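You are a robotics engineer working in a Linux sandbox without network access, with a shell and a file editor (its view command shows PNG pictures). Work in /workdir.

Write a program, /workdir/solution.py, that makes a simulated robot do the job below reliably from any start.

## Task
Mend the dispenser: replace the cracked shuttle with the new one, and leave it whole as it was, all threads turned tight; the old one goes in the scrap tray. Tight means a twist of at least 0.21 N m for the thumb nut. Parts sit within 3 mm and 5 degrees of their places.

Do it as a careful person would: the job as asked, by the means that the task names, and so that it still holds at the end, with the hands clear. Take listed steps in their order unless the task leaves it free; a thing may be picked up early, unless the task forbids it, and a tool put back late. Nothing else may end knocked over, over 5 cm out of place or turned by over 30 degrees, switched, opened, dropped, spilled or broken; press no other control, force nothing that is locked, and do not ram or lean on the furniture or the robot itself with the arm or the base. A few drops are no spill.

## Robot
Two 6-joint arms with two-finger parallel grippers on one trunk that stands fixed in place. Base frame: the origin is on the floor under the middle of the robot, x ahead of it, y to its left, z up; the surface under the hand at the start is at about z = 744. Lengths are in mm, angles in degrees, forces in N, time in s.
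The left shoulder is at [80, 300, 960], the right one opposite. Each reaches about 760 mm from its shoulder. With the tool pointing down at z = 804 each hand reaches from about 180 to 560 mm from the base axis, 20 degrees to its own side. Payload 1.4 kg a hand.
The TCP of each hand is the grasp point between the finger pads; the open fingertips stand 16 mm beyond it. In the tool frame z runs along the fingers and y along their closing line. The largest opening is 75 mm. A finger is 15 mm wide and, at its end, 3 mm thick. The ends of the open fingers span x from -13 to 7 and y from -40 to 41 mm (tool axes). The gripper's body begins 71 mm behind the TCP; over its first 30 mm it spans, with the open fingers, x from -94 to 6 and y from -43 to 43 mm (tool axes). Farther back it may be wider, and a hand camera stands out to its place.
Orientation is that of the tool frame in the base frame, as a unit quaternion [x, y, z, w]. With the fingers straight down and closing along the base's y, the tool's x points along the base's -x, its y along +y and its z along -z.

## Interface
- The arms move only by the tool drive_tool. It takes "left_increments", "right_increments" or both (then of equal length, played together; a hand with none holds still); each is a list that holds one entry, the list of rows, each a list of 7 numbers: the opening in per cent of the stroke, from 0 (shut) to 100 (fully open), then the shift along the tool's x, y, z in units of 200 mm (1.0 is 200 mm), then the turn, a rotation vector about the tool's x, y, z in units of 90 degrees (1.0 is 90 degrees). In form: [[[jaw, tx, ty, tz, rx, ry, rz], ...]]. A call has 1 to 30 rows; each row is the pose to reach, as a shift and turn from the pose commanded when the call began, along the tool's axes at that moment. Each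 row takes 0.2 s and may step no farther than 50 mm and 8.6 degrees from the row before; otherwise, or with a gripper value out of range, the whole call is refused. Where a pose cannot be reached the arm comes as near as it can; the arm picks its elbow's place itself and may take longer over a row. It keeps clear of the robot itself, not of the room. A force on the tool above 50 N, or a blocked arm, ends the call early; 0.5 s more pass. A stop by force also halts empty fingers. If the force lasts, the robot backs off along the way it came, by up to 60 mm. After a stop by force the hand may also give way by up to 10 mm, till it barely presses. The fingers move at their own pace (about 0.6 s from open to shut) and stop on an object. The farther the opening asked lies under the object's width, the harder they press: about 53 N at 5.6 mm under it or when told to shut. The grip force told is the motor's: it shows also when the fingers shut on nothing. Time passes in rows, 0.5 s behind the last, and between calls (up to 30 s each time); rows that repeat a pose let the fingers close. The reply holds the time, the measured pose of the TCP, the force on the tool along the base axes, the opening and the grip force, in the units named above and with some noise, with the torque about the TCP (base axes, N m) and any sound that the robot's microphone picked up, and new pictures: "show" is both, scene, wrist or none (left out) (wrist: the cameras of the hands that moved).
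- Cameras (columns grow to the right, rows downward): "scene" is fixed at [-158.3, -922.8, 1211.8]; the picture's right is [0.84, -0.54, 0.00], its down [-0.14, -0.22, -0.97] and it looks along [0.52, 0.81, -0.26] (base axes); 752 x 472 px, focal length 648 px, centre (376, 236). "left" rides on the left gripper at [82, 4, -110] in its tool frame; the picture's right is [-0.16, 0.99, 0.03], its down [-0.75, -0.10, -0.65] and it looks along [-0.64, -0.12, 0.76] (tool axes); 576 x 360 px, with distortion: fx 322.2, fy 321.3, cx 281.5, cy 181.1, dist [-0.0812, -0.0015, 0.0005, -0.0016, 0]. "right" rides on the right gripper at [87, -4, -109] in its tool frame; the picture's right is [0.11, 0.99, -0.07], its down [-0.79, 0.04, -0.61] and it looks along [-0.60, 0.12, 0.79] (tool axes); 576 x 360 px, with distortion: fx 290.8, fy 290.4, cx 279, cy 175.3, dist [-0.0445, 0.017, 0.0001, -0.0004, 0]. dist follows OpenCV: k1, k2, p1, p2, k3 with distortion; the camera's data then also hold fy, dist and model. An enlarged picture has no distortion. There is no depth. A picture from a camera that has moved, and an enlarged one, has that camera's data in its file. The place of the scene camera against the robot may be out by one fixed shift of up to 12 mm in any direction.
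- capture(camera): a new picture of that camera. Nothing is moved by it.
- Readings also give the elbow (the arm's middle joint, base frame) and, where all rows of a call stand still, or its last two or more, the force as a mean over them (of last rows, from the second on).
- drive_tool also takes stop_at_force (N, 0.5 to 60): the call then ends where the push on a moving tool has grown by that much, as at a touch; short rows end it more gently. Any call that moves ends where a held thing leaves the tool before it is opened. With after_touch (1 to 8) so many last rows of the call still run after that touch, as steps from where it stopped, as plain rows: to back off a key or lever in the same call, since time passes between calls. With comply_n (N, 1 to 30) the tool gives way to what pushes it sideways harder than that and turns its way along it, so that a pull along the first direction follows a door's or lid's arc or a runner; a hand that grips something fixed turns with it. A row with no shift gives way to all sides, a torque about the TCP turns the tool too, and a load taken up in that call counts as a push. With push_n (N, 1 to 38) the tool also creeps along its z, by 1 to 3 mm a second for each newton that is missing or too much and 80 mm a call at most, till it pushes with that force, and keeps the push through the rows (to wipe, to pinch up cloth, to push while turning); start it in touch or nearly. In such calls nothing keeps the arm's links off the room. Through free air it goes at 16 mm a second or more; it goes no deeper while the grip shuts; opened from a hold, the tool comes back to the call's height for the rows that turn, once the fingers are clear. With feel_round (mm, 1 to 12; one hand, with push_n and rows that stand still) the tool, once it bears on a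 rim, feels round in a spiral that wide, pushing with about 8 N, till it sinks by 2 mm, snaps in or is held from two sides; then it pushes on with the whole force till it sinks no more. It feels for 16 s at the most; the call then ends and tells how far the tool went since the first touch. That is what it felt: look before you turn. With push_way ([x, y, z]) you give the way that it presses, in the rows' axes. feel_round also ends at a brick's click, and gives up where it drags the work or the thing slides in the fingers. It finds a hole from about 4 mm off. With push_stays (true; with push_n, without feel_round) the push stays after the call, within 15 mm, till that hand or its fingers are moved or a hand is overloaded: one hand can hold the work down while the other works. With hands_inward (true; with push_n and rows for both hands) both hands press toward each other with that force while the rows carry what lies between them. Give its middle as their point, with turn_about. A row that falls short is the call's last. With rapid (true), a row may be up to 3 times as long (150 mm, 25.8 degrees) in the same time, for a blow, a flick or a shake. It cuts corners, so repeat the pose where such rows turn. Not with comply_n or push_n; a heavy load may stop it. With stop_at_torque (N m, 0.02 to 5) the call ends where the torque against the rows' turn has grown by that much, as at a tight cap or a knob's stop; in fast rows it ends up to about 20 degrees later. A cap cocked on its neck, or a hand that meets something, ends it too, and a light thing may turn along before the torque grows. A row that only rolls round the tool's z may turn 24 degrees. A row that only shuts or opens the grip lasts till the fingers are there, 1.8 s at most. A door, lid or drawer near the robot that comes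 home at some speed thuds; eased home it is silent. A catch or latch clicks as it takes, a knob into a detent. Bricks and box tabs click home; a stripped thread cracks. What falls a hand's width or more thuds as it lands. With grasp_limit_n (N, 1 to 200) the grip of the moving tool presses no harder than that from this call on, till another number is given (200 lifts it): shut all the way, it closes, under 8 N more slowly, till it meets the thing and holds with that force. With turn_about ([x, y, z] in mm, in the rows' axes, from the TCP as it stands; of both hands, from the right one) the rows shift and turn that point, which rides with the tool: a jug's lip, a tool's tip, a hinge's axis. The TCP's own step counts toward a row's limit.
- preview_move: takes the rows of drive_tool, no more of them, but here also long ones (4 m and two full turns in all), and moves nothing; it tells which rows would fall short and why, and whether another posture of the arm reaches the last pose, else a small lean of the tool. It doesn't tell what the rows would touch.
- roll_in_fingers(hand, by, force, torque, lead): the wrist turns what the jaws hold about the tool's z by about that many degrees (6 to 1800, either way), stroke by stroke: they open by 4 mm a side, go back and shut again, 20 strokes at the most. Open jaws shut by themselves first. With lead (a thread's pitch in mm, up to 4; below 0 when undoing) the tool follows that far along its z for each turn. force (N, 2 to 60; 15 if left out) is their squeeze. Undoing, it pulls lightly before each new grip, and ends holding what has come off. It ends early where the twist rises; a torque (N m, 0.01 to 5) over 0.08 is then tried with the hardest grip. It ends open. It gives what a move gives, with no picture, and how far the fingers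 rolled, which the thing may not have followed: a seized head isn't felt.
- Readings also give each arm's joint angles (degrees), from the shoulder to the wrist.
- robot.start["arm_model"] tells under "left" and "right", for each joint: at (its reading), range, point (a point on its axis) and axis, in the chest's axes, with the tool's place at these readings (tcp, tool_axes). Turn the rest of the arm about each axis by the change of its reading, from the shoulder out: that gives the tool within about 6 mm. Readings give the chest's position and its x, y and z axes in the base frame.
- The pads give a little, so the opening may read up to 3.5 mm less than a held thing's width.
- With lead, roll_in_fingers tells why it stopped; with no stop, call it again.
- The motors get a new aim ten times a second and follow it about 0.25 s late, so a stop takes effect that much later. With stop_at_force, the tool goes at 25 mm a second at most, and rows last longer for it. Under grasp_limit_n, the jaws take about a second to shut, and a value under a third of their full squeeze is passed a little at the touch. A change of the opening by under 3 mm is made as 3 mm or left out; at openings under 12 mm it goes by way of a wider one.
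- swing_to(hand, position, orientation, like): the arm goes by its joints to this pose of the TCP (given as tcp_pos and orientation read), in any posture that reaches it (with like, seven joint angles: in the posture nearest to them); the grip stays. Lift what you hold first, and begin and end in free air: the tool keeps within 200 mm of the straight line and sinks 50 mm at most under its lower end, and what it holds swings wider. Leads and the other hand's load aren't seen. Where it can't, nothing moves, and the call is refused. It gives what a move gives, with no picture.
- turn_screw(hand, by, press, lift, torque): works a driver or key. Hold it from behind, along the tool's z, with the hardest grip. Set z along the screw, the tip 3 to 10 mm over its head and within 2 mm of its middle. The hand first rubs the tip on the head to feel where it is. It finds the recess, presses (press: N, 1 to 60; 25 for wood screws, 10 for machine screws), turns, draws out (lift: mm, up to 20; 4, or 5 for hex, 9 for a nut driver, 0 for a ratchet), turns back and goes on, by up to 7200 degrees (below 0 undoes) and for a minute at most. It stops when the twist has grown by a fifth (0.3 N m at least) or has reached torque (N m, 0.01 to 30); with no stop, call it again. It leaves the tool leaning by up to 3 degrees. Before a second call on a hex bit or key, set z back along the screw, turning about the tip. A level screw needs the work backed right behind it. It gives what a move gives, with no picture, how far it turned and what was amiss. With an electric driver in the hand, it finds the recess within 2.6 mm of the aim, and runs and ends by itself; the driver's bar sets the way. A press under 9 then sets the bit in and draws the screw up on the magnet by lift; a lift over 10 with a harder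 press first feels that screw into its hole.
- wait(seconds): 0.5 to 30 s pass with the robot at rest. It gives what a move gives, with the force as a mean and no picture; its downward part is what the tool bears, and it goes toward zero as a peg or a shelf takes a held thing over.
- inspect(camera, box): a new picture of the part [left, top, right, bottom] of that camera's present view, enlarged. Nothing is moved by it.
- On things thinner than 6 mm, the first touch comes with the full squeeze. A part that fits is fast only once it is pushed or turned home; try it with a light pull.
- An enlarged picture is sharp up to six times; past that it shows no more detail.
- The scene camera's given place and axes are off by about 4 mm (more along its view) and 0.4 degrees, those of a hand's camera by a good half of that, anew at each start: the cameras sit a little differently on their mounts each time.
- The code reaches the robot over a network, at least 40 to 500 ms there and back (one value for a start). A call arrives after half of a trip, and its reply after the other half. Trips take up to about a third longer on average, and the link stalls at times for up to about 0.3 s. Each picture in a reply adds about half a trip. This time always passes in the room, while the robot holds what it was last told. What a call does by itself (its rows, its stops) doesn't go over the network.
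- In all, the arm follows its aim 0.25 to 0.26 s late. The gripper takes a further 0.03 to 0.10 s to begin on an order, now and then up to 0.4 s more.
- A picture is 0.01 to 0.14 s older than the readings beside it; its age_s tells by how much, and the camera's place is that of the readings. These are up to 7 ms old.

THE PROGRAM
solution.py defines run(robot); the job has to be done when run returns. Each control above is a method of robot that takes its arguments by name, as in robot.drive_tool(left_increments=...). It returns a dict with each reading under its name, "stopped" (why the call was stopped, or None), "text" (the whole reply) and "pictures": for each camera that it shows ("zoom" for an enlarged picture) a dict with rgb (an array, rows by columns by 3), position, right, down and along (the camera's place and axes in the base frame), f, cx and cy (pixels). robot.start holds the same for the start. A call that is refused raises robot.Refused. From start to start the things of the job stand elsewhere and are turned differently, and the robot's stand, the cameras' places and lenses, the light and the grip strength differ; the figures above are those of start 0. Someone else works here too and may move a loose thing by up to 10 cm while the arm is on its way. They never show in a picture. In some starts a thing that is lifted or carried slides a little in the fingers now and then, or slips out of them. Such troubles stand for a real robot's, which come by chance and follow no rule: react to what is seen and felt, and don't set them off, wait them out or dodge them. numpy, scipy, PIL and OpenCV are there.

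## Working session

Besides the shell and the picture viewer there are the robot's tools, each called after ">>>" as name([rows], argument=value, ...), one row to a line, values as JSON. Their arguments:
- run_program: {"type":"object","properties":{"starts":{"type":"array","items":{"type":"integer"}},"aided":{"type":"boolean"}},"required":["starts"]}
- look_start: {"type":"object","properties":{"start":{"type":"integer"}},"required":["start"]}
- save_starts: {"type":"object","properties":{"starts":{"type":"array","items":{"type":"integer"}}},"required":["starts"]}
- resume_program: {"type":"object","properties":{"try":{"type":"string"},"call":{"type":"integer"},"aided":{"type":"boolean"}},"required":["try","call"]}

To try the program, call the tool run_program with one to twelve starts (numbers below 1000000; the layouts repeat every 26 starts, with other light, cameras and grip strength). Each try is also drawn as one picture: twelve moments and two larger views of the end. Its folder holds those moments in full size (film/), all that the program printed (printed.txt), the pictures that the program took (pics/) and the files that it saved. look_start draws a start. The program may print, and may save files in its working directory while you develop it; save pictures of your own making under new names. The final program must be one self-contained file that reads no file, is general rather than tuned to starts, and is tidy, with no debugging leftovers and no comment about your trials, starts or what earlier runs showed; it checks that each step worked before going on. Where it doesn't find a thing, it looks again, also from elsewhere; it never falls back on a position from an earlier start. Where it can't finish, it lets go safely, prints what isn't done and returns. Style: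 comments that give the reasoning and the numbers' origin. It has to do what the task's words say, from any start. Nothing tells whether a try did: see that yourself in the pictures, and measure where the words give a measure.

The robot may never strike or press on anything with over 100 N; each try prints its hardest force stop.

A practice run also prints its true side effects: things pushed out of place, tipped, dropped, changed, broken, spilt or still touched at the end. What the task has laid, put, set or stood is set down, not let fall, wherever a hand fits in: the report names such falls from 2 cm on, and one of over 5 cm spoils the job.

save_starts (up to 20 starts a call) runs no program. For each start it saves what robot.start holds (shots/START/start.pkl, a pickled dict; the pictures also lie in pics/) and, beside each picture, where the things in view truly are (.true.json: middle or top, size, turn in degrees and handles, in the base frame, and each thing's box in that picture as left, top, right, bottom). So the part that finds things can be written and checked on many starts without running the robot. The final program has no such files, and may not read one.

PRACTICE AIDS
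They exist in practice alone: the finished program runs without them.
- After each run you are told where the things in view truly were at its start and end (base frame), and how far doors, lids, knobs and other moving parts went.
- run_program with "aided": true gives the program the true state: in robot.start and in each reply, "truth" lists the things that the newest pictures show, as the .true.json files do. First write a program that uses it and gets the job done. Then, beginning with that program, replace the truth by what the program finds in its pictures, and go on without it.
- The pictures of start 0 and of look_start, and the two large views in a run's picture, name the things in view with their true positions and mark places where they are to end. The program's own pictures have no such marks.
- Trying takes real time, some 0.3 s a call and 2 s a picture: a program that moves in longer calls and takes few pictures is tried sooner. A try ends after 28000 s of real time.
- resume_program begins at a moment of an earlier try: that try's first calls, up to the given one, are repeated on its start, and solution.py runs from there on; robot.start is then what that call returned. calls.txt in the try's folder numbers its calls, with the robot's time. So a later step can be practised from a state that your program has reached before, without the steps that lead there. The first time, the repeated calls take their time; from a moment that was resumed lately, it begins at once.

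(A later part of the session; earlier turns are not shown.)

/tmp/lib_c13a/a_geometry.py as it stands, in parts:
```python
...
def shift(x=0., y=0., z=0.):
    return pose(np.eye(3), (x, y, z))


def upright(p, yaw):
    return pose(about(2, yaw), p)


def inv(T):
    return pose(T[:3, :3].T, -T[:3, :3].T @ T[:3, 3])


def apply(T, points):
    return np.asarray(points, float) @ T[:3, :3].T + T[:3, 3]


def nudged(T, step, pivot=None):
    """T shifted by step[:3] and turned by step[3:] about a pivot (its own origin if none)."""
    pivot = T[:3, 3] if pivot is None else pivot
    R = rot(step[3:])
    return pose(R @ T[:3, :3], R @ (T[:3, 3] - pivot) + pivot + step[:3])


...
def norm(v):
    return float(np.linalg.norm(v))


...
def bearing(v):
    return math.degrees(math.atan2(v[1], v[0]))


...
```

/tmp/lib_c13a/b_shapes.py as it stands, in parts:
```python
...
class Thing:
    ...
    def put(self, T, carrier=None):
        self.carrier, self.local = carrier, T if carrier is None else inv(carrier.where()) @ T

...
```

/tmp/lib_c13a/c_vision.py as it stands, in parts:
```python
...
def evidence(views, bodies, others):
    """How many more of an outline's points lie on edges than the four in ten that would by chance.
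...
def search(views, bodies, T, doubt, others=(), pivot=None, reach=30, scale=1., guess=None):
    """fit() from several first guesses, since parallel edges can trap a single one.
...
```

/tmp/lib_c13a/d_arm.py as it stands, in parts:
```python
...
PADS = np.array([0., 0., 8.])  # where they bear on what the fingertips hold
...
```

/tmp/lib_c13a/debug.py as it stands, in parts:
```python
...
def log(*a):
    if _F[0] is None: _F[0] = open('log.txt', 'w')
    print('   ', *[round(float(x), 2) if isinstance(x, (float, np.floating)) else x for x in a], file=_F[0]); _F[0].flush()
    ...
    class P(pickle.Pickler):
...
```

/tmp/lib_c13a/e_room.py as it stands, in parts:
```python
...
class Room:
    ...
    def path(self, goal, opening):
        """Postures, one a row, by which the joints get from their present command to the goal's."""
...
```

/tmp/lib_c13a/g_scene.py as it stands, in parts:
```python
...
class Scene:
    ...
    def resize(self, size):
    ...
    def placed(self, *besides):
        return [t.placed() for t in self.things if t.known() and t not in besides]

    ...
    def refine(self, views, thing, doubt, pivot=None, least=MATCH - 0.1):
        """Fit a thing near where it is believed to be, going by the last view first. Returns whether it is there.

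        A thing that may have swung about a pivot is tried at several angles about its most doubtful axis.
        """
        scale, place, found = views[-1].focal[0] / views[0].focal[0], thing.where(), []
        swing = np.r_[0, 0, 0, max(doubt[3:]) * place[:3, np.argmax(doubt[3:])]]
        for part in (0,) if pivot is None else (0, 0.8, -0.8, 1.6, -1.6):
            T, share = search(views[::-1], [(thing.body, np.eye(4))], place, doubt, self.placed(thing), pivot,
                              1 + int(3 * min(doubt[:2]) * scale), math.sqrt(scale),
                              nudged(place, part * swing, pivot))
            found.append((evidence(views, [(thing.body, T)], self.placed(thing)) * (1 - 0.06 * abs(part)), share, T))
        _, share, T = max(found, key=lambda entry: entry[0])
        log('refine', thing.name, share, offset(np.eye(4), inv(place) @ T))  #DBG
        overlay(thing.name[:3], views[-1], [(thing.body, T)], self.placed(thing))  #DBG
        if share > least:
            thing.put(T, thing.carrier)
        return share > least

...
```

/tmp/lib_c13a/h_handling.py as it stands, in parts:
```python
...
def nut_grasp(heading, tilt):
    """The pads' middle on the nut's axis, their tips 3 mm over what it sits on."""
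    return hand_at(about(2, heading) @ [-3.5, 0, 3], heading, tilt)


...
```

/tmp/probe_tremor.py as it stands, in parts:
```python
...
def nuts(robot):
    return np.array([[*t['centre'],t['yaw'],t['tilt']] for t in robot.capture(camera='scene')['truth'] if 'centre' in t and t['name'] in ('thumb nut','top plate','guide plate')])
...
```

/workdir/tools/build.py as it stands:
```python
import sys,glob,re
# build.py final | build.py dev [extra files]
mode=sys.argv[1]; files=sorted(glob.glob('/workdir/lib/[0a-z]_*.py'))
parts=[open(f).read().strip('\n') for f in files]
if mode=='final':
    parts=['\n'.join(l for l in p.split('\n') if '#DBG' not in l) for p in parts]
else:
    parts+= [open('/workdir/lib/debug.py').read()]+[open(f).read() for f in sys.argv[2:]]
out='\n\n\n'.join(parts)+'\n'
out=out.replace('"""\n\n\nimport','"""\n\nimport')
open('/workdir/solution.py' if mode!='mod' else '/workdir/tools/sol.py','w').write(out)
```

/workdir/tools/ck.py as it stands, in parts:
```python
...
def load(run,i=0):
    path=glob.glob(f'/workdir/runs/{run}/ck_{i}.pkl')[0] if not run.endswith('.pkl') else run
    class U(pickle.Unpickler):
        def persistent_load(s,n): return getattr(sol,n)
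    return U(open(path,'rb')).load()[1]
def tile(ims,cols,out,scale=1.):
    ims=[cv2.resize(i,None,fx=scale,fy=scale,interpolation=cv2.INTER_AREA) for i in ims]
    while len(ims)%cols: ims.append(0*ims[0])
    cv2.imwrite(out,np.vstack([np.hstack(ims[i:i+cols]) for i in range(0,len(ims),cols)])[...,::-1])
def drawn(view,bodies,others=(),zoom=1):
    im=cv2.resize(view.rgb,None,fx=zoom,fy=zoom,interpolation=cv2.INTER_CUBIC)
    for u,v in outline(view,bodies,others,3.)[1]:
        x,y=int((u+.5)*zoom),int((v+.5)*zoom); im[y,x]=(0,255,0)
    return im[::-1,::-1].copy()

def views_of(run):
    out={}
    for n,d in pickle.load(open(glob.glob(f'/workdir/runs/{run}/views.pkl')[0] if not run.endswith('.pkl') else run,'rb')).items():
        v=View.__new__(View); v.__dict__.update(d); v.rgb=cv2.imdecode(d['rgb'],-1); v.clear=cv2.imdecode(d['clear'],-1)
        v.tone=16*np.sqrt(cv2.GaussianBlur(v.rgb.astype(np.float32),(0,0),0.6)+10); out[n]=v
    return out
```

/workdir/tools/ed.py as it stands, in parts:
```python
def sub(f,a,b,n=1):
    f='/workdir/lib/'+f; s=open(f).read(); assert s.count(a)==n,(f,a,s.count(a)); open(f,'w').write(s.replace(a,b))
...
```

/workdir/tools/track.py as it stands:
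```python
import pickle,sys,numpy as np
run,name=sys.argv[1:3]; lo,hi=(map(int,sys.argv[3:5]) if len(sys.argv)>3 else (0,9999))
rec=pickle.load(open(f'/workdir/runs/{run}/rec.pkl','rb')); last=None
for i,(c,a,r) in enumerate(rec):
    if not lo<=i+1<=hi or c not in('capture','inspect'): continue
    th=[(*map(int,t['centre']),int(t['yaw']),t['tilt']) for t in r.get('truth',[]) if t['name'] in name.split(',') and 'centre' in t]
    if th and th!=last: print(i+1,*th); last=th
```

```bash
cd /workdir && cat lib/c_vision.py tools/ck.py tools/ed.py; cat /tmp/cfg.py; cat src/dev.py
```

```text
# ---------------------------------------------------------------------------
# Pictures, and fitting shapes to their edges
# ---------------------------------------------------------------------------

class View:
    """A picture with its lens. `camera` is its pose, `clear` marks the pixels that no hand covers."""

    def __init__(self, picture):
        self.rgb = np.asarray(picture["rgb"], np.uint8)
        u, _, vt = np.linalg.svd(np.array([picture["right"], picture["down"], picture["along"]], float).T)
        self.camera = pose(u @ vt, picture["position"])
        self.focal = np.array([picture["f"], picture.get("fy", picture["f"])], float)
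        self.centre = np.array([picture["cx"], picture["cy"]], float) - 0.5  # to pixel indices
        self.lens = np.array(picture.get("dist", np.zeros(5)), float)
        self.height, self.width = self.rgb.shape[:2]
        self.clear = np.ones((self.height, self.width), np.uint8)
        # The square root lets edges in shadow count about as much as lit ones.
        self.tone = 16 * np.sqrt(cv2.GaussianBlur(self.rgb.astype(np.float32), (0, 0), 0.6) + 10)

    def project(self, points):
        p = apply(inv(self.camera), points)
        x, y = (p[..., k] / np.maximum(p[..., 2], 1.) for k in (0, 1))
        k1, k2, p1, p2, k3 = self.lens
        r = np.minimum(x * x + y * y, 2.)  # the lens formula folds back outside the picture
        g = 1 + r * (k1 + r * (k2 + r * k3))
        xy = np.clip(x * y, -1, 1)
        return np.stack([x * g + 2 * p1 * xy + p2 * (r + 2 * np.minimum(x * x, 2)),
                         y * g + 2 * p2 * xy + p1 * (r + 2 * np.minimum(y * y, 2))], -1) * self.focal + self.centre

    def rays(self, pixels):
        K = np.array([[self.focal[0], 0, self.centre[0]], [0, self.focal[1], self.centre[1]], [0, 0, 1]])
        xy = cv2.undistortPoints(np.array(pixels, float).reshape(-1, 1, 2), K, self.lens).reshape(-1, 2)
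        rays = np.c_[xy, np.ones(len(xy))] @ self.camera[:3, :3].T
        return rays / np.linalg.norm(rays, axis=1)[:, None]

    def on_level(self, pixels, z):
        """Where the pixels' rays meet a level plane (very far off if they don't)."""
        rays, eye = self.rays(pixels), self.camera[:3, 3]
        return eye + rays * ((z - eye[2]) / np.minimum(rays[:, 2], -1e-3))[:, None]

    def paint(self, mask, corners, value):
        """Fill the outline of a convex block into a mask."""
        corners = corners[apply(inv(self.camera), corners)[:, 2] > 5]
        if len(corners) > 2:
            cv2.fillConvexPoly(mask, cv2.convexHull(np.round(self.project(corners)).astype(np.int32)), value)

    def sees(self, pixels):
        inside = (pixels > 3).all(-1) & (pixels < [self.width - 4, self.height - 4]).all(-1)
        at = np.round(pixels[inside]).astype(int)
        inside[inside] = self.clear[at[:, 1], at[:, 0]] > 0
        return inside

    def across(self, points, directions):
        """Pixels of edge points, and the unit normals of the edges there."""
        pixels = self.project(points)
        along = self.project(points + 0.2 * directions) - pixels
        along /= np.maximum(np.linalg.norm(along, axis=1), 1e-9)[:, None]
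        return pixels, np.c_[-along[:, 1], along[:, 0]]

    def profiles(self, pixels, normals, reach):
        """The colours across edge points, every half pixel, averaged a little along the edges."""
        steps = np.arange(-reach - 1, reach + 1.01, 0.5)
        line = pixels[:, None] + steps[:, None] * normals[:, None]
        along = (normals[:, ::-1] * [1, -1])[:, None]
        return steps, sum(cv2.remap(self.tone, (line + a * along).astype(np.float32), None, cv2.INTER_CUBIC,
                                    borderMode=cv2.BORDER_REPLICATE) for a in (-1.5, 0, 1.5)) / 3

    def edges_near(self, pixels, normals, reach):
        """Distance and strength of the four strongest edges within reach of each point."""
        steps, colours = self.profiles(pixels, normals, reach)
        change = colours[:, 2:] - colours[:, :-2]
        grey = change.mean(2, keepdims=True)
        return peaks(steps[1:-1], np.sqrt(grey[..., 0] ** 2 + 1.5 * ((change - grey) ** 2).sum(2)), 4)

    def edges(self):
        return edge_field(self.tone) * self.clear[..., None]

    def cover(self, bodies, margin):
        """The pixels that placed bodies, [(body, pose)], cover, and a margin around them."""
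        mask = np.zeros_like(self.clear)
        for body, T in bodies:
            for block in body.blocks():
                self.paint(mask, apply(T, block), 1)
        return cv2.dilate(mask, np.ones((2 * margin + 1,) * 2)) > 0

    def coloured(self, colour):
        hue, spread, strength = colour
        smooth = cv2.GaussianBlur(self.rgb.astype(np.float32) / 255, (0, 0), 1.)
        h, s, v = cv2.split(cv2.cvtColor(smooth, cv2.COLOR_RGB2HSV))
        return (np.abs(wrap(h - hue)) < spread) & (s > strength) & (v > 0.13) & (self.clear > 0)

    def teal(self):
        """Teal has much more green than red, also where it is pale or in deep shadow."""
        red, green, _ = cv2.split(cv2.GaussianBlur(self.rgb.astype(np.float32), (0, 0), 0.7))
        return green > 1.5 * red + 2


def edge_field(tone):
    """For each pixel, (cos, sin) of twice the gradient's angle, fading to 0 where there is no edge."""
    smooth = cv2.GaussianBlur(tone, (0, 0), 1.)
    gx, gy = cv2.Sobel(smooth, -1, 1, 0) / 8, cv2.Sobel(smooth, -1, 0, 1) / 8
    xx, xy, yy = (gx * gx).sum(2), (gx * gy).sum(2), (gy * gy).sum(2)
    # Dividing by the strongest gradient nearby keeps the ridges narrow.
    scale = 1 / (cv2.dilate(xx + yy, np.ones((5, 5))) + 12)
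    return cv2.GaussianBlur(np.dstack([(xx - yy) * scale, 2 * xy * scale]), (0, 0), 1.3)


def peaks(steps, strength, count):
    """The highest peaks in each row, placed between the samples by a parabola. Under 2 is grain."""
    a, b, c = strength[:, :-2], strength[:, 1:-1], strength[:, 2:]
    height = np.where((b > a) & (b >= c) & (b > 2), b, 0)
    place = steps[1:-1] + np.clip(0.25 * (a - c) / np.minimum(a - 2 * b + c, -1e-6), -0.5, 0.5)
    best = np.argsort(-height, 1)[:, :count]
    return np.take_along_axis(place, best, 1), np.take_along_axis(height, best, 1)


def doubled(normals):
    return np.c_[normals[:, 0] ** 2 - normals[:, 1] ** 2, 2 * normals[:, 0] * normals[:, 1]]


def outline(view, bodies, others=(), gap=3.):
    """Points, pixels and normals of the edges of placed bodies, [(body, pose)], that a view should show."""
    eye = view.camera[:3, 3]
    found = [(T, *body.edges(apply(inv(T), eye), gap / view.focal[0])) for body, T in bodies]
    points = np.vstack([apply(T, p) for T, p, _ in found])
    pixels, normals = view.across(points, np.vstack([d @ T[:3, :3].T for T, _, d in found]))
    keep = view.sees(pixels)
    for body, T in (*bodies, *others):
        # A body is shrunk a hair so as not to hide its own edges.
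        keep[keep] = ~body.hides(apply(inv(T), eye), apply(inv(T), points[keep]), -0.15)
    return points[keep], pixels[keep], normals[keep]


def slide(view, bodies, others, reach):
    """Slide an outline over the picture; returns the shift in space at which it matches best, and how well."""
    points, pixels, normals = outline(view, bodies, others, 4.)
    if len(pixels) < 10:
        return np.eye(4), 0.
    field = np.pad(view.edges, ((reach, reach), (reach, reach), (0, 0)))
    side = 2 * reach + 1
    match = sum(field[v:v + side, u:u + side] @ d
                for (u, v), d in zip(np.round(pixels).astype(int), doubled(normals).astype(np.float32)))
    row, column = np.unravel_index(match.argmax(), match.shape)
    depth = np.median(apply(inv(view.camera), points)[:, 2])
    way = view.camera[:3, :2] @ (np.array([column - reach, row - reach]) / view.focal) * depth
    return shift(*way), match.max() / (len(pixels) + 20)


def edge_terms(view, bodies, others, reach):
    """The outline's points, the pixels by which a mm of shift moves each across its edge, and the edges near them."""
    points, pixels, normals = outline(view, bodies, others)
    if not len(points):
        return points, points, np.zeros((0, 4)), np.zeros((0, 4))
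    rate = np.stack([((view.project(points + 0.1 * e) - pixels) * normals).sum(1) for e in np.eye(3)], 1) * 10
    return points, rate, *view.edges_near(pixels, normals, reach)


def evidence(views, bodies, others):
    """How many more of an outline's points lie on edges than the four in ten that would by chance.

    Unlike the share, this doesn't favour a pose that merely hides the edges which don't fit.
    """
    terms = (edge_terms(view, bodies, others, 1.5) for view in views)
    return sum((((np.abs(place) < 1) & (height > 3)).any(1) - 0.4).sum() for *_, place, height in terms)


def toward_edges(terms, reach, stiffness, moved):
    """One step of a fit, and the share of points that then have an edge within a pixel.

    terms: for each view (the points' rates by the unknowns, the edges' distances, their strengths).
    stiffness draws the unknowns back from where they have moved.
    """
    J, place, height = map(np.vstack, zip(*terms))
    step = np.zeros(len(moved))
    if len(J) < 12:
        return step, 0.
    # Each point is drawn to all edges near it, less and less widely, so that stray edges lose their pull.
    for width in np.maximum(0.5 * reach * 0.85 ** np.arange(6), 0.5):
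        miss = place - (J @ step)[:, None]
        pull = np.minimum(height, 15) * np.exp(-0.5 * (miss / width) ** 2)
        total = pull.sum(1) + 1e-9
        # Neighbouring points err alike, so about six of them count as one measurement.
        weight = total / (total + 3) / (6 * width ** 2)
        step += np.linalg.solve(J.T @ (J * weight[:, None]) + stiffness,
                                J.T @ (weight * (pull * miss).sum(1) / total) - stiffness @ (moved + step))
    return step, float(((np.abs(place - (J @ step)[:, None]) < 1) & (height > 3)).any(1).mean())


def fit(views, bodies, T, doubt, others=(), pivot=None, reaches=(8, 5, 3, 2, 1.5), guess=None):
    """Move the frame T, which carries bodies [(body, pose in T)], until their edges lie on the pictures'.

    doubt: how far T may be off (three shifts, and three turns about the pivot, in its own axes).
    Returns the new T and the share of edge points that found an edge within a pixel.
    """
    pivot = T[:3, 3] if pivot is None else pivot
    start, T, share = T, T if guess is None else guess, 0.
    moved = np.r_[apply(T @ inv(start), pivot) - pivot, offset(start, T)[3:]]
    axes = np.kron(np.eye(2), start[:3, :3])
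    for reach in reaches:
        terms = [(np.c_[rate, np.radians(np.cross(points - pivot - moved[:3], rate))], *edges) for points, rate, *edges
                 in (edge_terms(view, [(b, T @ P) for b, P in bodies], others, reach) for view in views)]
        step, share = toward_edges(terms, reach, axes / np.square(doubt) @ axes.T, moved)
        moved += step
        T = nudged(start, moved, pivot)
    return T, share


def search(views, bodies, T, doubt, others=(), pivot=None, reach=30, scale=1., guess=None):
    """fit() from several first guesses, since parallel edges can trap a single one.

    reach: how many pixels the outline may be off in the first view; scale: its enlargement.
    """
    def attempt(first, reaches=(7 * scale, 4 * scale, 2.5 * scale)):
        return fit(views, bodies, T, doubt, others, pivot, reaches, first)

    guess = T if guess is None else guess
    moved = slide(views[0], [(b, guess @ P) for b, P in bodies], others, reach)[0] @ guess
    best = max(attempt(guess), attempt(moved), key=lambda found: found[1])
    # The distance is what a picture tells least well.
    away = 0.02 * (apply(best[0], bodies[0][0].starts.mean(0)) - views[0].camera[:3, 3])
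    best = max([best] + [attempt(shift(*sign * away) @ best[0]) for sign in (-1, 1)], key=lambda found: found[1])
    return attempt(best[0], (4 * scale, 2.5 * scale, 2, 1.5))


def fit_in_patch(view, patch, body, T, doubt, others, pivot):
    """Like fit(), but move a body until all of it that isn't hidden lies within a patch of the picture.

    Unlike edges, a patch leads the way from far off. Returns the new T and the share of the body that is on it.
    """
    allowed = patch | view.cover(others, 1) | (view.clear == 0)
    outside = cv2.GaussianBlur(distance_transform_edt(~allowed) - distance_transform_edt(allowed), (0, 0), 0.7)
    points = body.edges(apply(inv(T), view.camera[:3, 3]), 4 / view.focal[0])[0]

    def moved(x):
        return nudged(T, np.kron(np.eye(2), T[:3, :3]) @ (x * doubt), pivot)

    def misses(x):
        pixels = view.project(apply(moved(x), points))
        return np.r_[np.maximum(map_coordinates(outside, pixels.T[::-1], order=1, cval=-1) + 1, 0), 2 * x]

    def overlap(P):
        covered = view.cover([(body, P)], 0)
        return (covered & patch).sum() / (covered.sum() + 1)

    # From a single start the body might slip away behind what hides it.
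    best = max((moved(least_squares(misses, x).x) for x in np.vstack([np.eye(6), -np.eye(6)])), key=overlap)
    return best, overlap(best)
import sys,pickle,glob; sys.path.insert(0,'/workdir/tools')
import sol
from sol import *
sol.log=lambda *a: print('   ', *[round(float(x), 2) if isinstance(x, (float, np.floating)) else x for x in a]) if VERB[0] else None
VERB=[True]
def load(run,i=0):
    path=glob.glob(f'/workdir/runs/{run}/ck_{i}.pkl')[0] if not run.endswith('.pkl') else run
    class U(pickle.Unpickler):
        def persistent_load(s,n): return getattr(sol,n)
    return U(open(path,'rb')).load()[1]
def tile(ims,cols,out,scale=1.):
    ims=[cv2.resize(i,None,fx=scale,fy=scale,interpolation=cv2.INTER_AREA) for i in ims]
    while len(ims)%cols: ims.append(0*ims[0])
    cv2.imwrite(out,np.vstack([np.hstack(ims[i:i+cols]) for i in range(0,len(ims),cols)])[...,::-1])
def drawn(view,bodies,others=(),zoom=1):
    im=cv2.resize(view.rgb,None,fx=zoom,fy=zoom,interpolation=cv2.INTER_CUBIC)
    for u,v in outline(view,bodies,others,3.)[1]:
        x,y=int((u+.5)*zoom),int((v+.5)*zoom); im[y,x]=(0,255,0)
    return im[::-1,::-1].copy()

def views_of(run):
    out={}
    for n,d in pickle.load(open(glob.glob(f'/workdir/runs/{run}/views.pkl')[0] if not run.endswith('.pkl') else run,'rb')).items():
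        v=View.__new__(View); v.__dict__.update(d); v.rgb=cv2.imdecode(d['rgb'],-1); v.clear=cv2.imdecode(d['clear'],-1)
        v.tone=16*np.sqrt(cv2.GaussianBlur(v.rgb.astype(np.float32),(0,0),0.6)+10); out[n]=v
    return out
def sub(f,a,b,n=1):
    f='/workdir/lib/'+f; s=open(f).read(); assert s.count(a)==n,(f,a,s.count(a)); open(f,'w').write(s.replace(a,b))
def between(f,a,b,new):
    f='/workdir/lib/'+f; s=open(f).read(); assert s.count(a)==1,(f,a,s.count(a)); i=s.index(a); j=s.index(b,i+1) if b else len(s); open(f,'w').write(s[:i]+new+s[j:])
CFG['only']=None
import os
CFG = dict(only=None, ck=None)
def run(robot):
    try:
        job = restore(robot, CFG['ck']) if CFG['ck'] else Job(robot)
        steps = list(enumerate(job.steps())); first = getattr(job, 'done', 0)
        for i, (name, step) in steps[first:]:
            if CFG['only'] is not None and i not in CFG['only']: continue
            log('STEP', i, name)
            if not job.attempt(name, step):
                job.give_up(); print('Not done', name); return
            job.done = i + 1; checkpoint(job, str(i)); job.kept = None
        job.fold(); print('Done; size', round(job.size, 3), 'real', round(time.time() - _T0))
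    except Exception:
        log(traceback.format_exc()); print('crash', traceback.format_exc()[-400:])
    finally: dump()
```

```bash
cd /workdir && grep -n "STEP\|TROUBLE" runs/039_start251/log.txt | head -40; grep -n "STEP 7" runs/039_start251/log.txt; awk '/STEP 6/{f=1} f' runs/039_start251/log.txt | grep -v "twist" | head -150 | cut -c1-170
```

```text
1:    STEP 0 finding the things
100:    STEP 1 making room for the hands
103:    STEP 2 taking off the first nut
207:    STEP 3 taking off the second nut
311:    STEP 4 scrapping the cracked shuttle
465:    STEP 5 fitting the new shuttle
606:    STEP 6 putting back the first nut
634:    TROUBLE putting back the first nut the thumb nut lies askew in the fingers
647:    TROUBLE putting back the first nut the left hand does not get to its aim
660:    TROUBLE putting back the first nut the left hand does not get to its aim
673:    TROUBLE putting back the first nut the left hand does not get to its aim
686:    TROUBLE putting back the first nut the left hand does not get to its aim
699:    TROUBLE putting back the first nut the left hand does not get to its aim
712:    TROUBLE putting back the first nut the left hand does not get to its aim
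725:    TROUBLE putting back the first nut the left hand does not get to its aim
738:    TROUBLE putting back the first nut the left hand does not get to its aim
751:    TROUBLE putting back the first nut the left hand does not get to its aim
    STEP 6 putting back the first nut
    NUTHAND left 25 -103.87 56.13
    path 4 1.0 [ 15.91  95.75  18.91 604.67] 0.78 0
    #266 drive L 14r rapid=True t679.5 p[445.9,105.7,952.5] F[-8.6,3.2,-3.2] M[0.01,-0.07,0.03] w39.6 g0.1 
    #267 cap left
    look left 0.8 res [ 0.43  1.58 -0.54  0.31 -0.08  0.02] moved [2.27 0.02]
    refine thumb nut 0.86 [ 0.6  -0.91  0.1  -0.31 -0.08  0.  ]
    #268 drive L 1r rapid=True t681.0 p[448.1,103.9,947.6] F[0.0,-0.8,0.5] M[0.04,0.05,-0.03] w39.6 g0.0 
    #269 drive L 7r rapid=True t683.2 p[448.3,104.9,925.7] F[-2.7,1.1,-1.4] M[0.03,-0.03,0.05] w39.6 g0.1 
      glide miss [ 0.99 -1.48 -1.4  -0.18  0.1   0.09]
    #270 cap left
    look left 0.76 res [ 1.51  2.04  0.24  0.13 -0.29  0.44] moved [3.09 0.44]
    refine thumb nut 0.89 [ 0.12  0.36  0.09 -0.13 -0.01  0.  ]
    #271 drive L 6r rapid=True t685.8 p[447.9,104.5,920.6] F[-1.9,0.3,-1.9] M[0.0,-0.02,0.01] w39.6 g0.3 
      glide miss [ 0.49 -1.23 -0.02 -0.19  0.04 -0.02]
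    #272 drive L 1r rapid=True t687.0 p[448.3,104.2,921.5] F[-3.9,1.15,-0.33] M[-0.02,-0.05,0.0] w25.5 g56.3 
    #273 drive L 7r rapid=True t689.1 p[447.1,104.8,934.9] F[4.9,-1.5,-0.3] M[-0.03,0.04,-0.02] w25.5 g56.3 
      glide miss [ 1.01 -0.52  1.55 -0.4  -0.38 -0.07]
    #274 drive L 8r rapid=True t691.5 p[453.2,131.7,934.6] F[1.2,-0.8,0.3] M[0.06,0.03,0.03] w25.3 g55.6 
      glide miss [-0.19 -1.26  1.8  -0.11 -0.14  0.04]
    #275 drive L 6r rapid=True t693.5 p[453.1,131.4,934.6] F[-0.8,0.1,-2.2] M[0.05,-0.02,0.04] w25.3 g55.9 
      glide miss [-0.09 -0.96  1.79 -0.11 -0.3   0.07]
    #276 drive L 7r rapid=True t695.7 p[452.6,130.2,935.2] F[1.4,-0.6,-0.6] M[0.03,0.07,-0.02] w25.3 g55.4 
      glide miss [ 0.4   0.23  1.21 -0.35 -0.06  0.02]
    #277 cap left
    #278 ins left
    look left 0.78 res [ 1.93  2.87 -0.06  0.27 -0.08  0.17] moved [3.97 0.17]
    refine thumb nut 0.39 [-0.01 -4.44  3.1  -6.18 -0.01  0.  ]
    TROUBLE putting back the first nut the thumb nut lies askew in the fingers
    NUTHAND left 25 -103.87 56.13
    #279 cap left
    look left 0.77 res [ 1.41  3.36  0.2   0.11 -0.32  0.4 ] moved [4.2 0.4]
    refine thumb nut 0.58 [-0.01 -4.05  2.21 -1.08  0.01  0.  ]
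    #280 drive L 8r rapid=True t700.3 p[451.6,127.3,935.4] F[0.0,4.0,-1.3] M[0.0,0.16,-0.04] w25.3 g55.9 
      glide miss [ -5.19 -18.74  -0.98  -3.43   0.97  -1.77]
    #281 drive L 7r rapid=True t702.5 p[451.4,126.5,935.1] F[1.8,4.3,0.8] M[0.07,-0.08,0.0] w25.3 g56.0 
      glide miss [ -5.   -17.96  -0.68  -4.01   1.1   -1.55]
    #282 drive L 7r rapid=True t704.6 p[448.9,119.9,935.0] F[-1.9,4.0,-0.5] M[0.11,-0.2,0.03] w25.3 g55.7 
      glide miss [ -2.5  -11.42  -0.56  -3.27   1.19  -0.74]
    #283 drive L 8r rapid=True t707.0 p[449.0,119.7,934.9] F[0.3,4.5,1.0] M[0.11,-0.04,0.03] w25.3 g55.4 
      glide miss [ -2.61 -11.21  -0.48  -3.37   0.87  -1.09]
    TROUBLE putting back the first nut the left hand does not get to its aim
    NUTHAND left 25 -103.87 56.13
    #284 cap left
    look left 0.74 res [-0.55 -0.92  0.87  0.54 -0.32  0.  ] moved [14.16  0.13]
    refine thumb nut 0.58 [ 0.2  -0.98 -0.96 -3.07  0.03 -0.  ]
    #285 drive L 6r rapid=True t709.8 p[444.8,109.9,935.2] F[-0.6,5.9,1.9] M[0.0,-0.13,0.01] w25.3 g56.4 
      glide miss [ -2.21 -10.36   0.02  -3.54   1.03  -0.44]
    #286 drive L 6r rapid=True t711.8 p[444.7,110.1,935.2] F[-1.2,6.0,0.7] M[0.05,0.05,0.03] w25.3 g56.0 
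      glide miss [ -2.1  -10.57   0.04  -3.3    1.27  -0.48]
    #287 drive L 7r rapid=True t714.0 p[444.9,110.2,934.9] F[-2.4,6.3,0.6] M[0.02,-0.33,0.03] w25.3 g56.0 
      glide miss [ -2.3  -10.65   0.31  -3.21   0.83  -0.65]
    #288 drive L 8r rapid=True t716.3 p[444.8,110.0,935.2] F[5.2,3.4,3.1] M[0.07,0.03,-0.08] w25.3 g55.9 
      glide miss [ -2.2  -10.46   0.03  -3.14   1.14  -0.29]
    TROUBLE putting back the first nut the left hand does not get to its aim
    NUTHAND left 25 -105.76 54.24
    #289 cap left
    look left 0.75 res [-0.42 -0.91  0.55  0.53 -0.25  0.  ] moved [9.53 0.81]
    refine thumb nut 0.51 [-0.03  1.08  0.29  0.42  0.07  0.  ]
    #290 drive L 7r rapid=True t720.7 p[442.8,104.1,934.8] F[-1.9,7.5,1.5] M[0.07,0.18,0.05] w25.3 g56.0 
      glide miss [ -4.38 -14.24   0.42  -3.73   1.2   -1.56]
    #291 drive L 6r rapid=True t722.7 p[442.8,104.0,934.6] F[-2.2,7.3,0.9] M[-0.03,-0.23,0.0] w25.3 g56.4 
      glide miss [ -4.38 -14.15   0.63  -3.73   1.32  -0.92]
    #292 drive L 7r rapid=True t724.9 p[443.0,103.9,934.5] F[-0.9,5.9,1.4] M[0.06,-0.3,0.05] w25.3 g55.5 
      glide miss [ -4.59 -14.06   0.71  -4.3    1.22  -0.99]
    #293 drive L 8r rapid=True t727.3 p[442.9,103.8,934.5] F[0.3,5.4,3.7] M[0.05,-0.22,0.04] w25.3 g55.8 
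      glide miss [ -4.49 -13.96   0.71  -4.3    1.22  -0.99]
    TROUBLE putting back the first nut the left hand does not get to its aim
    NUTHAND left 25 -107.06 52.94
    #294 cap left
    look left 0.74 res [-0.72 -0.81  0.96  0.48 -0.42  0.  ] moved [5.87 0.48]
    refine thumb nut 0.51 [ 0.05  1.35  1.36 -1.05  0.05  0.  ]
    #295 drive L 6r rapid=True t730.1 p[439.3,96.3,934.5] F[-0.5,6.6,1.4] M[0.0,0.07,0.0] w25.3 g56.3 
      glide miss [ -2.15 -13.98  -0.95  -3.87   1.2   -1.09]
    #296 drive L 6r rapid=True t732.0 p[439.4,96.3,934.4] F[0.6,6.0,3.9] M[0.18,0.0,-0.02] w25.3 g56.1 
      glide miss [ -2.26 -13.98  -0.86  -4.13   1.16  -0.84]
    #297 drive L 7r rapid=True t734.2 p[439.4,96.2,934.2] F[-1.9,7.0,2.1] M[0.03,-0.29,-0.03] w25.3 g55.9 
      glide miss [ -2.25 -13.89  -0.64  -3.96   1.33  -0.79]
    #298 drive L 8r rapid=True t736.6 p[439.4,96.2,934.0] F[1.3,4.4,4.5] M[0.13,0.03,0.05] w25.3 g55.4 
      glide miss [ -2.26 -13.88  -0.47  -4.11   0.96  -1.06]
    TROUBLE putting back the first nut the left hand does not get to its aim
    NUTHAND left 25 -107.83 52.17
    #299 cap left
    look left 0.75 res [-0.61 -0.97  0.98  0.57 -0.36  0.  ] moved [7.84 0.77]
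    refine thumb nut 0.52 [-0.05  0.84  0.52  0.4   0.   -0.  ]
    #300 drive L 6r rapid=True t741.3 p[435.6,85.2,933.9] F[-1.7,5.7,3.7] M[0.19,-0.06,0.03] w25.3 g55.9 
      glide miss [ -2.12 -10.6   -0.87  -3.33   1.45  -0.49]
    #301 drive L 6r rapid=True t743.3 p[435.8,85.4,933.8] F[-0.6,4.6,4.9] M[0.14,-0.2,0.01] w25.3 g56.2 
      glide miss [ -2.32 -10.79  -0.78  -3.24   1.18  -0.6 ]
    #302 drive L 7r rapid=True t745.5 p[435.8,85.1,933.8] F[2.8,4.9,5.3] M[0.09,-0.02,-0.04] w25.3 g56.1 
      glide miss [ -2.33 -10.49  -0.79  -3.24   1.    -0.74]
    #303 drive L 8r rapid=True t747.8 p[435.7,85.2,933.6] F[-2.1,6.3,4.6] M[0.22,0.0,0.04] w25.3 g55.6 
      glide miss [ -2.22 -10.58  -0.59  -3.23   0.96  -0.98]
    TROUBLE putting back the first nut the left hand does not get to its aim
    NUTHAND left 25 -108.9 51.1
    #304 cap left
    look left 0.73 res [-0.72 -0.81  1.26  0.48 -0.42  0.  ] moved [11.6  0.2]
    refine thumb nut 0.49 [ 0.07 -0.38  0.53 -1.27 -0.   -0.  ]
    #305 drive L 7r rapid=True t752.5 p[434.8,83.3,933.4] F[1.9,7.3,6.8] M[0.03,0.05,0.01] w25.3 g56.0 
      glide miss [ -4.43 -20.08  -1.11  -4.68   1.46  -1.5 ]
    #306 drive L 6r rapid=True t754.5 p[434.7,83.0,933.4] F[2.1,6.7,6.2] M[0.11,0.25,-0.02] w25.3 g56.3 
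      glide miss [ -4.34 -19.79  -1.13  -5.09   1.38  -1.41]
    #307 drive L 7r rapid=True t756.7 p[434.6,83.1,933.2] F[2.9,6.5,7.2] M[0.17,0.23,-0.01] w25.3 g56.0 
      glide miss [ -4.23 -19.9   -0.9   -4.93   1.75  -1.22]
    #308 drive L 8r rapid=True t759.1 p[434.6,82.8,933.1] F[2.5,5.7,6.4] M[0.08,-0.06,0.01] w25.3 g55.6 
      glide miss [ -4.23 -19.59  -0.82  -4.92   1.4   -1.33]
    TROUBLE putting back the first nut the left hand does not get to its aim
    NUTHAND left 25 -110.39 49.61
    #309 cap left
    look left 0.77 res [ 0.25  0.43  1.24  0.67 -0.53 -0.3 ] moved [1.82 0.3 ]
    refine thumb nut 0.51 [0.23 1.83 0.58 2.57 0.01 0.  ]
    #310 drive L 6r rapid=True t761.9 p[434.0,81.4,933.2] F[3.5,6.4,7.5] M[0.11,-0.11,-0.05] w25.3 g55.8 
      glide miss [ -4.76 -20.55  -1.6   -5.44   1.57  -1.76]
    #311 drive L 6r rapid=True t763.9 p[433.9,81.4,933.0] F[3.5,5.2,8.1] M[0.31,0.32,0.03] w25.3 g56.1 
      glide miss [ -4.65 -20.55  -1.39  -5.12   1.55  -1.91]
    #312 drive L 7r rapid=True t766.0 p[433.3,80.7,932.9] F[-1.6,7.8,4.9] M[0.16,-0.16,-0.01] w25.3 g55.8 
      glide miss [ -4.05 -19.86  -1.28  -5.03   1.65  -1.85]
    #313 drive L 8r rapid=True t768.4 p[433.3,80.6,932.7] F[-0.4,7.3,5.1] M[0.17,-0.01,0.04] w25.3 g55.7 
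      glide miss [ -4.05 -19.75  -1.11  -4.86   1.2   -1.6 ]
    TROUBLE putting back the first nut the left hand does not get to its aim
    NUTHAND left 25 -110.39 49.61
    #314 cap left
    look left 0.78 res [ 1.4   2.87  0.96  0.74 -0.5  -0.46] moved [4.55 0.46]
    refine thumb nut 0.55 [-0.13 -0.87  0.74 -2.26 -0.04 -0.  ]
    #315 drive L 6r rapid=True t771.2 p[432.2,78.0,932.6] F[2.4,6.6,5.8] M[0.06,0.3,-0.01] w25.3 g56.1 
      glide miss [ -4.16 -19.33  -1.27  -4.17   1.27  -1.84]
    #316 drive L 6r rapid=True t773.2 p[432.4,77.9,932.5] F[-1.0,7.1,5.8] M[0.11,0.04,0.03] w25.3 g56.2 
      glide miss [ -4.37 -19.23  -1.18  -4.49   1.3   -1.53]
    #317 drive L 7r rapid=True t775.4 p[432.2,77.7,932.5] F[1.2,6.7,6.4] M[0.18,0.38,-0.04] w25.3 g55.5 
      glide miss [ -4.18 -19.04  -1.19  -4.74   1.25  -1.27]
    #318 drive L 8r rapid=True t777.8 p[432.1,77.8,932.2] F[5.2,4.5,7.6] M[0.25,0.32,0.02] w25.3 g56.1 
      glide miss [ -4.06 -19.14  -0.87  -4.58   1.52  -1.73]
    TROUBLE putting back the first nut the left hand does not get to its aim
    NUTHAND left 25 -110.39 49.61
    #319 cap left
    look left 0.75 res [-0.81 -1.28  1.25  0.78 -0.49  0.  ] moved [6.93 0.88]
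    refine thumb nut 0.55 [0.09 0.59 0.01 1.4  0.08 0.  ]
    #320 drive L 6r rapid=True t780.5 p[431.4,76.8,932.0] F[-1.5,7.6,4.3] M[0.07,-0.11,0.04] w25.3 g56.0 
      glide miss [ -4.21 -20.64  -1.04  -4.7    1.37  -1.87]
    #321 drive L 6r rapid=True t782.5 p[431.4,76.8,931.9] F[-1.9,8.2,4.4] M[0.01,-0.2,0.03] w25.3 g56.1 
      glide miss [ -4.21 -20.65  -0.94  -4.86   1.39  -1.72]
    #322 drive L 7r rapid=True t784.7 p[430.5,75.5,932.1] F[1.6,7.1,6.2] M[0.1,-0.11,0.03] w25.3 g55.7 
      glide miss [ -3.32 -19.36  -1.13  -4.69   1.42  -1.64]
    #323 drive L 8r rapid=True t787.1 p[429.4,73.4,932.1] F[-1.2,6.6,5.4] M[0.08,-0.14,0.03] w25.3 g55.3 
      glide miss [ -2.22 -17.26  -1.14  -4.18   1.12  -1.66]
    TROUBLE putting back the first nut the left hand does not get to its aim
    #324 drive L 2r rapid=True t788.8 p[427.5,67.3,939.6] F[-3.2,3.3,-1.9] M[0.09,-0.05,-0.01] w25.3 g56.2 
    path 5 0.93 [ 12.94 538.59  22.8  188.04] 2.33 18
    #325 drive L 12r rapid=True t795.4 p[381.9,170.8,796.9] F[1.2,-1.1,1.2] M[-0.02,0.12,-0.09] w25.3 g56.1 
    #326 drive L 7r rapid=True t797.5 p[382.8,172.5,788.6] F[-1.3,0.3,-0.3] M[-0.04,0.01,0.03] w25.3 g56.1 
```

```bash
cd /workdir && python3 tools/build.py mod && cat tools/show.py && python3 tools/track.py 039_start251 "thumb nut" 270 282 | cut -c1-200 | head -40; python3 - <<'E'
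import sys; sys.path.insert(0,'tools')
from ck import *
V=views_of('039_start251')
tile([V[n].rgb[::-1,::-1] if V[n].rgb.shape[:2]==(360,576) else cv2.resize(V[n].rgb,(576,360))[::-1,::-1] for n in (270,277,278,279)],2,'/tmp/v.png')
E
```

```text
import sys; sys.path.insert(0,'/workdir/tools')
import pickle,cv2,numpy as np
run=sys.argv[1]; V=pickle.load(open(f'/workdir/runs/{run}/views.pkl','rb')); ims=[]
for n in map(int,sys.argv[4:]):
    im=cv2.resize(cv2.imdecode(V[n]['rgb'],-1),(576,360))[::-1,::-1,::-1].copy(); cv2.putText(im,str(n),(5,20),0,.7,(0,255,0),2); ims.append(im)
cols,scale=int(sys.argv[2]),float(sys.argv[3])
while len(ims)%cols: ims.append(0*ims[0])
cv2.imwrite('/tmp/v.png',cv2.resize(np.vstack([np.hstack(ims[i:i+cols]) for i in range(0,len(ims),cols)]),None,fx=scale,fy=scale,interpolation=cv2.INTER_AREA))
270 (447, 102, 907, 132, 0) (433, 51, 907, 130, 0)
277 (452, 127, 914, 131, 0) (433, 51, 907, 130, 0)
```

View /tmp/v.png

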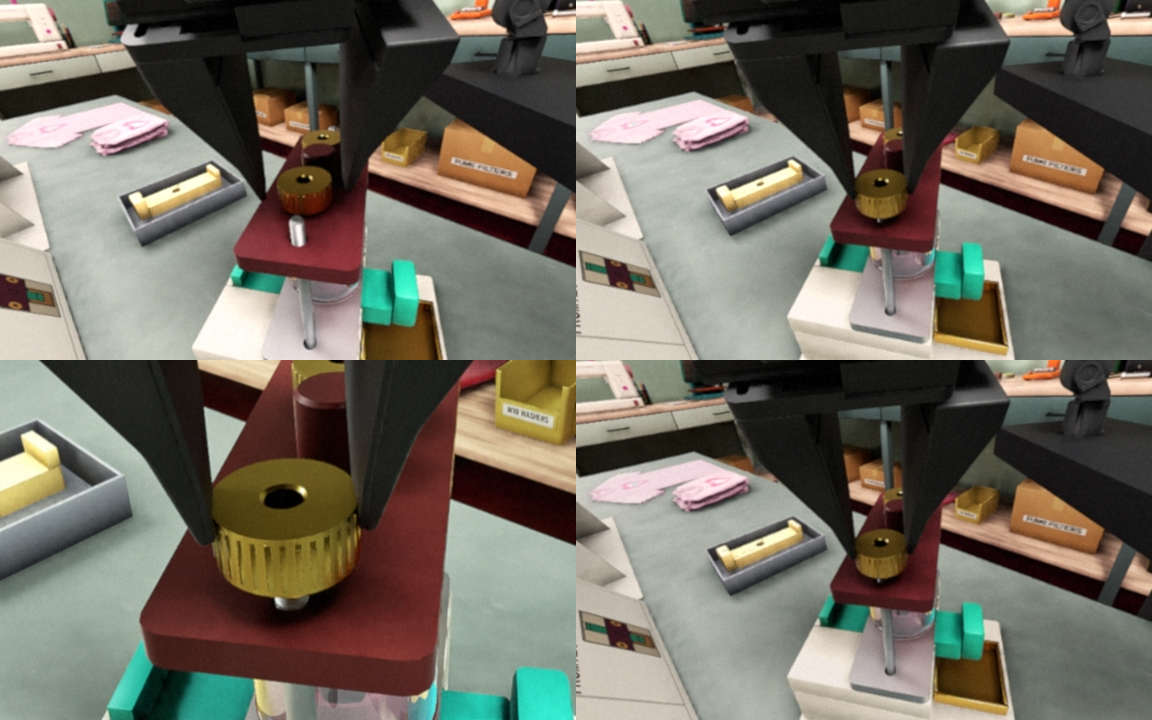

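```bash
cd /workdir && python3 - <<'E'
import glob,re,numpy as np,collections
big=collections.Counter(); allm=[]
for f in sorted(glob.glob('runs/03[5-9]_*/log.txt')):
    L=open(f).read().split('\n'); step=''
    for i,l in enumerate(L):
        if 'STEP' in l: step=l.strip()[:7]
        if 'glide miss' in l:
            v=np.array(re.findall(r'-?\d+\.?\d*',l.split('[')[1]),float)[:3]
            nxt=next((x.strip().split()[0] for x in L[i+1:i+12] if not x.strip().startswith(('#','glide'))),'')
            if nxt in('RESTS','SLIDE','ENTER','PECK','LIFT','LOWERED'): continue
            allm.append(np.linalg.norm(v))
            if np.linalg.norm(v)>6 and '039_start251' not in f: print(f[5:17],i,step,v,nxt)
print(len(allm),np.percentile(allm,[50,90,99]))
E
```

```text
037_start162 518 STEP 5  [4.2  2.61 3.57] look
037_start164 446 STEP 5  [ 4.81 -3.77  5.29] 
037_start164 518 STEP 5  [3.77 3.34 4.9 ] look
037_start167 428 STEP 4  [ 3.12 -3.39  9.32] 
037_start167 474 STEP 5  [4.15 1.45 5.32] 
037_start167 498 STEP 5  [-4.05 -2.4  -5.75] refine
037_start167 588 STEP 5  [ 6.47 -2.89  6.06] look
037_start167 661 STEP 6  [ -7.11   1.52 -10.13] look
037_start169 431 STEP 4  [4.32 1.32 5.15] 
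037_start169 477 STEP 5  [2.2  4.4  5.55] 
037_start169 601 STEP 5  [3.41 2.92 4.01] look
037_start176 550 STEP 6  [-6.99 -0.95 -5.05] look
037_start184 512 STEP 5  [ 5.24 -0.82  4.6 ] look
038_start211 365 STEP 4  [7.1  0.79 6.86] 
038_start211 453 STEP 5  [4.45 5.76 6.52] look
038_start219 583 STEP 5  [ 7.54 -1.95  6.63] look
038_start222 374 STEP 4  [6.82 1.62 4.49] 
038_start224 375 STEP 4  [5.06 0.95 3.4 ] 
038_start224 494 STEP 5  [4.57 5.34 6.7 ] look
038_start227 385 STEP 4  [4.6  1.43 3.73] 
038_start227 464 STEP 5  [3.81 3.72 6.81] look
038_start227 547 STEP 6  [-0.14 11.28  2.64] TROUBLE
038_start227 549 STEP 6  [ 0.5  10.17  0.05] TROUBLE
038_start227 551 STEP 6  [ 0.96 10.07 -1.22] TROUBLE
038_start227 553 STEP 6  [ 1.18  9.66 -1.31] TROUBLE
038_start227 629 STEP 6  [-0.65  0.85 -7.01] 
038_start227 632 STEP 6  [ 1.52 -2.32 12.54] look
038_start227 684 STEP 6  [-1.25  0.2  -6.28] 
038_start227 687 STEP 6  [ 0.98 -1.21 11.29] look
038_start227 737 STEP 6  [-0.23 -0.08 -6.79] 
038_start227 740 STEP 6  [ 0.17 -1.09 11.68] 
038_start227 742 STEP 6  [ 0.42 -0.38  7.59] look
038_start227 790 STEP 6  [-1.65  0.99 -7.19] 
038_start227 793 STEP 6  [ 2.94 -0.7  11.9 ] look
038_start227 795 STEP 6  [ 1.59 -0.77  8.8 ] look
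038_start227 845 STEP 6  [ 0.43  0.34 -6.64] 
038_start227 848 STEP 6  [ 0.27  1.12 13.16] look
038_start227 850 STEP 6  [-0.36  0.55  6.98] look
038_start227 900 STEP 6  [ 0.08 -0.43 -6.66] 
038_start227 903 STEP 6  [ 0.24 -1.64 12.72] look
038_start227 905 STEP 6  [ 0.7  -0.12  7.7 ] look
038_start227 951 STEP 6  [-0.87 -0.57 -6.97] 
038_start227 954 STEP 6  [ 2.03 -1.51 12.59] look
038_start229 369 STEP 4  [4.13 5.05 5.25] 
038_start229 526 STEP 5  [3.18 4.32 7.  ] look
038_start229 528 STEP 5  [2.99 2.26 4.87] look
038_start230 392 STEP 4  [ 2.87 -3.03  7.74] 
038_start230 502 STEP 5  [ 4.17 -1.47  4.38] look
038_start231 123 STEP 1  [-6.94  0.74 -1.27] look
038_start243 329 STEP 4  [1.66 0.75 6.09] look
038_start243 444 STEP 5  [2.22 0.36 6.58] path
038_start243 500 STEP 5  [3.16 5.7  7.64] look
039_start253 497 STEP 5  [3.33 3.52 6.1 ] look
039_start260 391 STEP 4  [6.52 2.07 5.21] 
039_start260 511 STEP 5  [4.51 2.19 6.26] look
039_start260 573 STEP 5  [ 2.63  2.2  -6.29] look
039_start261 475 STEP 5  [ 4.45 -0.51  4.1 ] 
039_start261 584 STEP 5  [ 4.63 -2.12  3.37] look
039_start266 433 STEP 5  [ 4.52 -2.84  4.15] 
039_start266 506 STEP 5  [3.79 2.34 5.9 ] look
039_start266 663 STEP 7  [ 2.45 -1.63  5.74] 
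039_start268 484 STEP 5  [ 3.19 -5.26 -7.42] TROUBLE
039_start268 486 STEP 5  [ -1.56   0.15 -10.2 ] TROUBLE
039_start268 488 STEP 5  [ -3.32   2.16 -11.08] TROUBLE
039_start268 490 STEP 5  [ -2.22   2.68 -10.39] TROUBLE
039_start268 586 STEP 5  [3.29 4.14 6.29] look
1819 [ 1.49566039  3.94477099 14.89017333]
```

```bash
cd /workdir && python3 - <<'E'
import sys; sys.path.insert(0,'tools')
from ed import *
sub('g_scene.py','''        A thing that may have swung about a pivot is tried at several angles about its most doubtful axis.
        """''','''        A thing that may have swung about a pivot is tried at several angles about its most doubtful axis,
        and one in the fingers also lower down, since it may have slid.
        """''')
sub('g_scene.py','''        for part in (0,) if pivot is None else (0, 0.8, -0.8, 1.6, -1.6):
            T, share = search(views[::-1], [(thing.body, np.eye(4))], place, doubt, self.placed(thing), pivot,
                              1 + int(3 * min(doubt[:2]) * scale), math.sqrt(scale),
                              nudged(place, part * swing, pivot))
            found.append((evidence(views, [(thing.body, T)], self.placed(thing)) * (1 - 0.06 * abs(part)), share, T))
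''','''        starts = [(part, 0) for part in (0.8, -0.8, 1.6, -1.6) if pivot is not None]
        for part, sunk in [(0, 0)] + starts + [(0, 5), (0, 10)] * (thing.carrier in self.arms):
            start = shift(z=-sunk) @ place
            T, share = search(views[::-1], [(thing.body, np.eye(4))], start, doubt, self.placed(thing), pivot,
                              1 + int(3 * min(doubt[:2]) * scale), math.sqrt(scale), nudged(start, part * swing, pivot))
            points = evidence(views, [(thing.body, T)], self.placed(thing))
            found.append((points * (1 - 0.06 * abs(part) - 0.02 * sunk), share, T))
''')
E
python3 tools/build.py mod; python3 - <<'E'
import sys; sys.path.insert(0,'/workdir/tools')
from ck import *
sol.overlay=lambda *a,**k:None
job=load('039_start251',5); V=views_of('039_start251'); arm=job.arms[0]; nut=job.nuts[0]
class H:
    pass
ims=[]
for ns in ((277,278),(279,),(284,),(299,),(314,)):
    views=[V[n] for n in ns]
    tool=views[0].camera@inv(arm.mount)
    arm.where=lambda tool=tool: tool
    heading=bearing(tool[:3,1])-90
    g=nut_grasp(heading,25); P=tool@inv(g)
    nut.put(upright(P[:3,3],heading+90),arm)
    job.refine(views,nut,(1,3,3,6,.7,.01),apply(tool,PADS))
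    ims.append(cv2.resize(drawn(views[-1],[nut.placed()]),(576,360)))
tile(ims[:4],2,'/tmp/v.png')
E
```

```text
    refine thumb nut 0.88 [ 0.07 -0.29 -6.48  0.39  0.22 -0.  ]
    refine thumb nut 0.88 [ 0.07  2.27 -4.69  0.84 -0.    0.  ]
    refine thumb nut 0.86 [-0.43  3.06 -3.6   1.87  0.04  0.  ]
    refine thumb nut 0.91 [-0.34  1.8  -3.5   1.78  0.05  0.  ]
    refine thumb nut 0.91 [-0.35  2.08 -2.46  1.51 -0.    0.  ]
```

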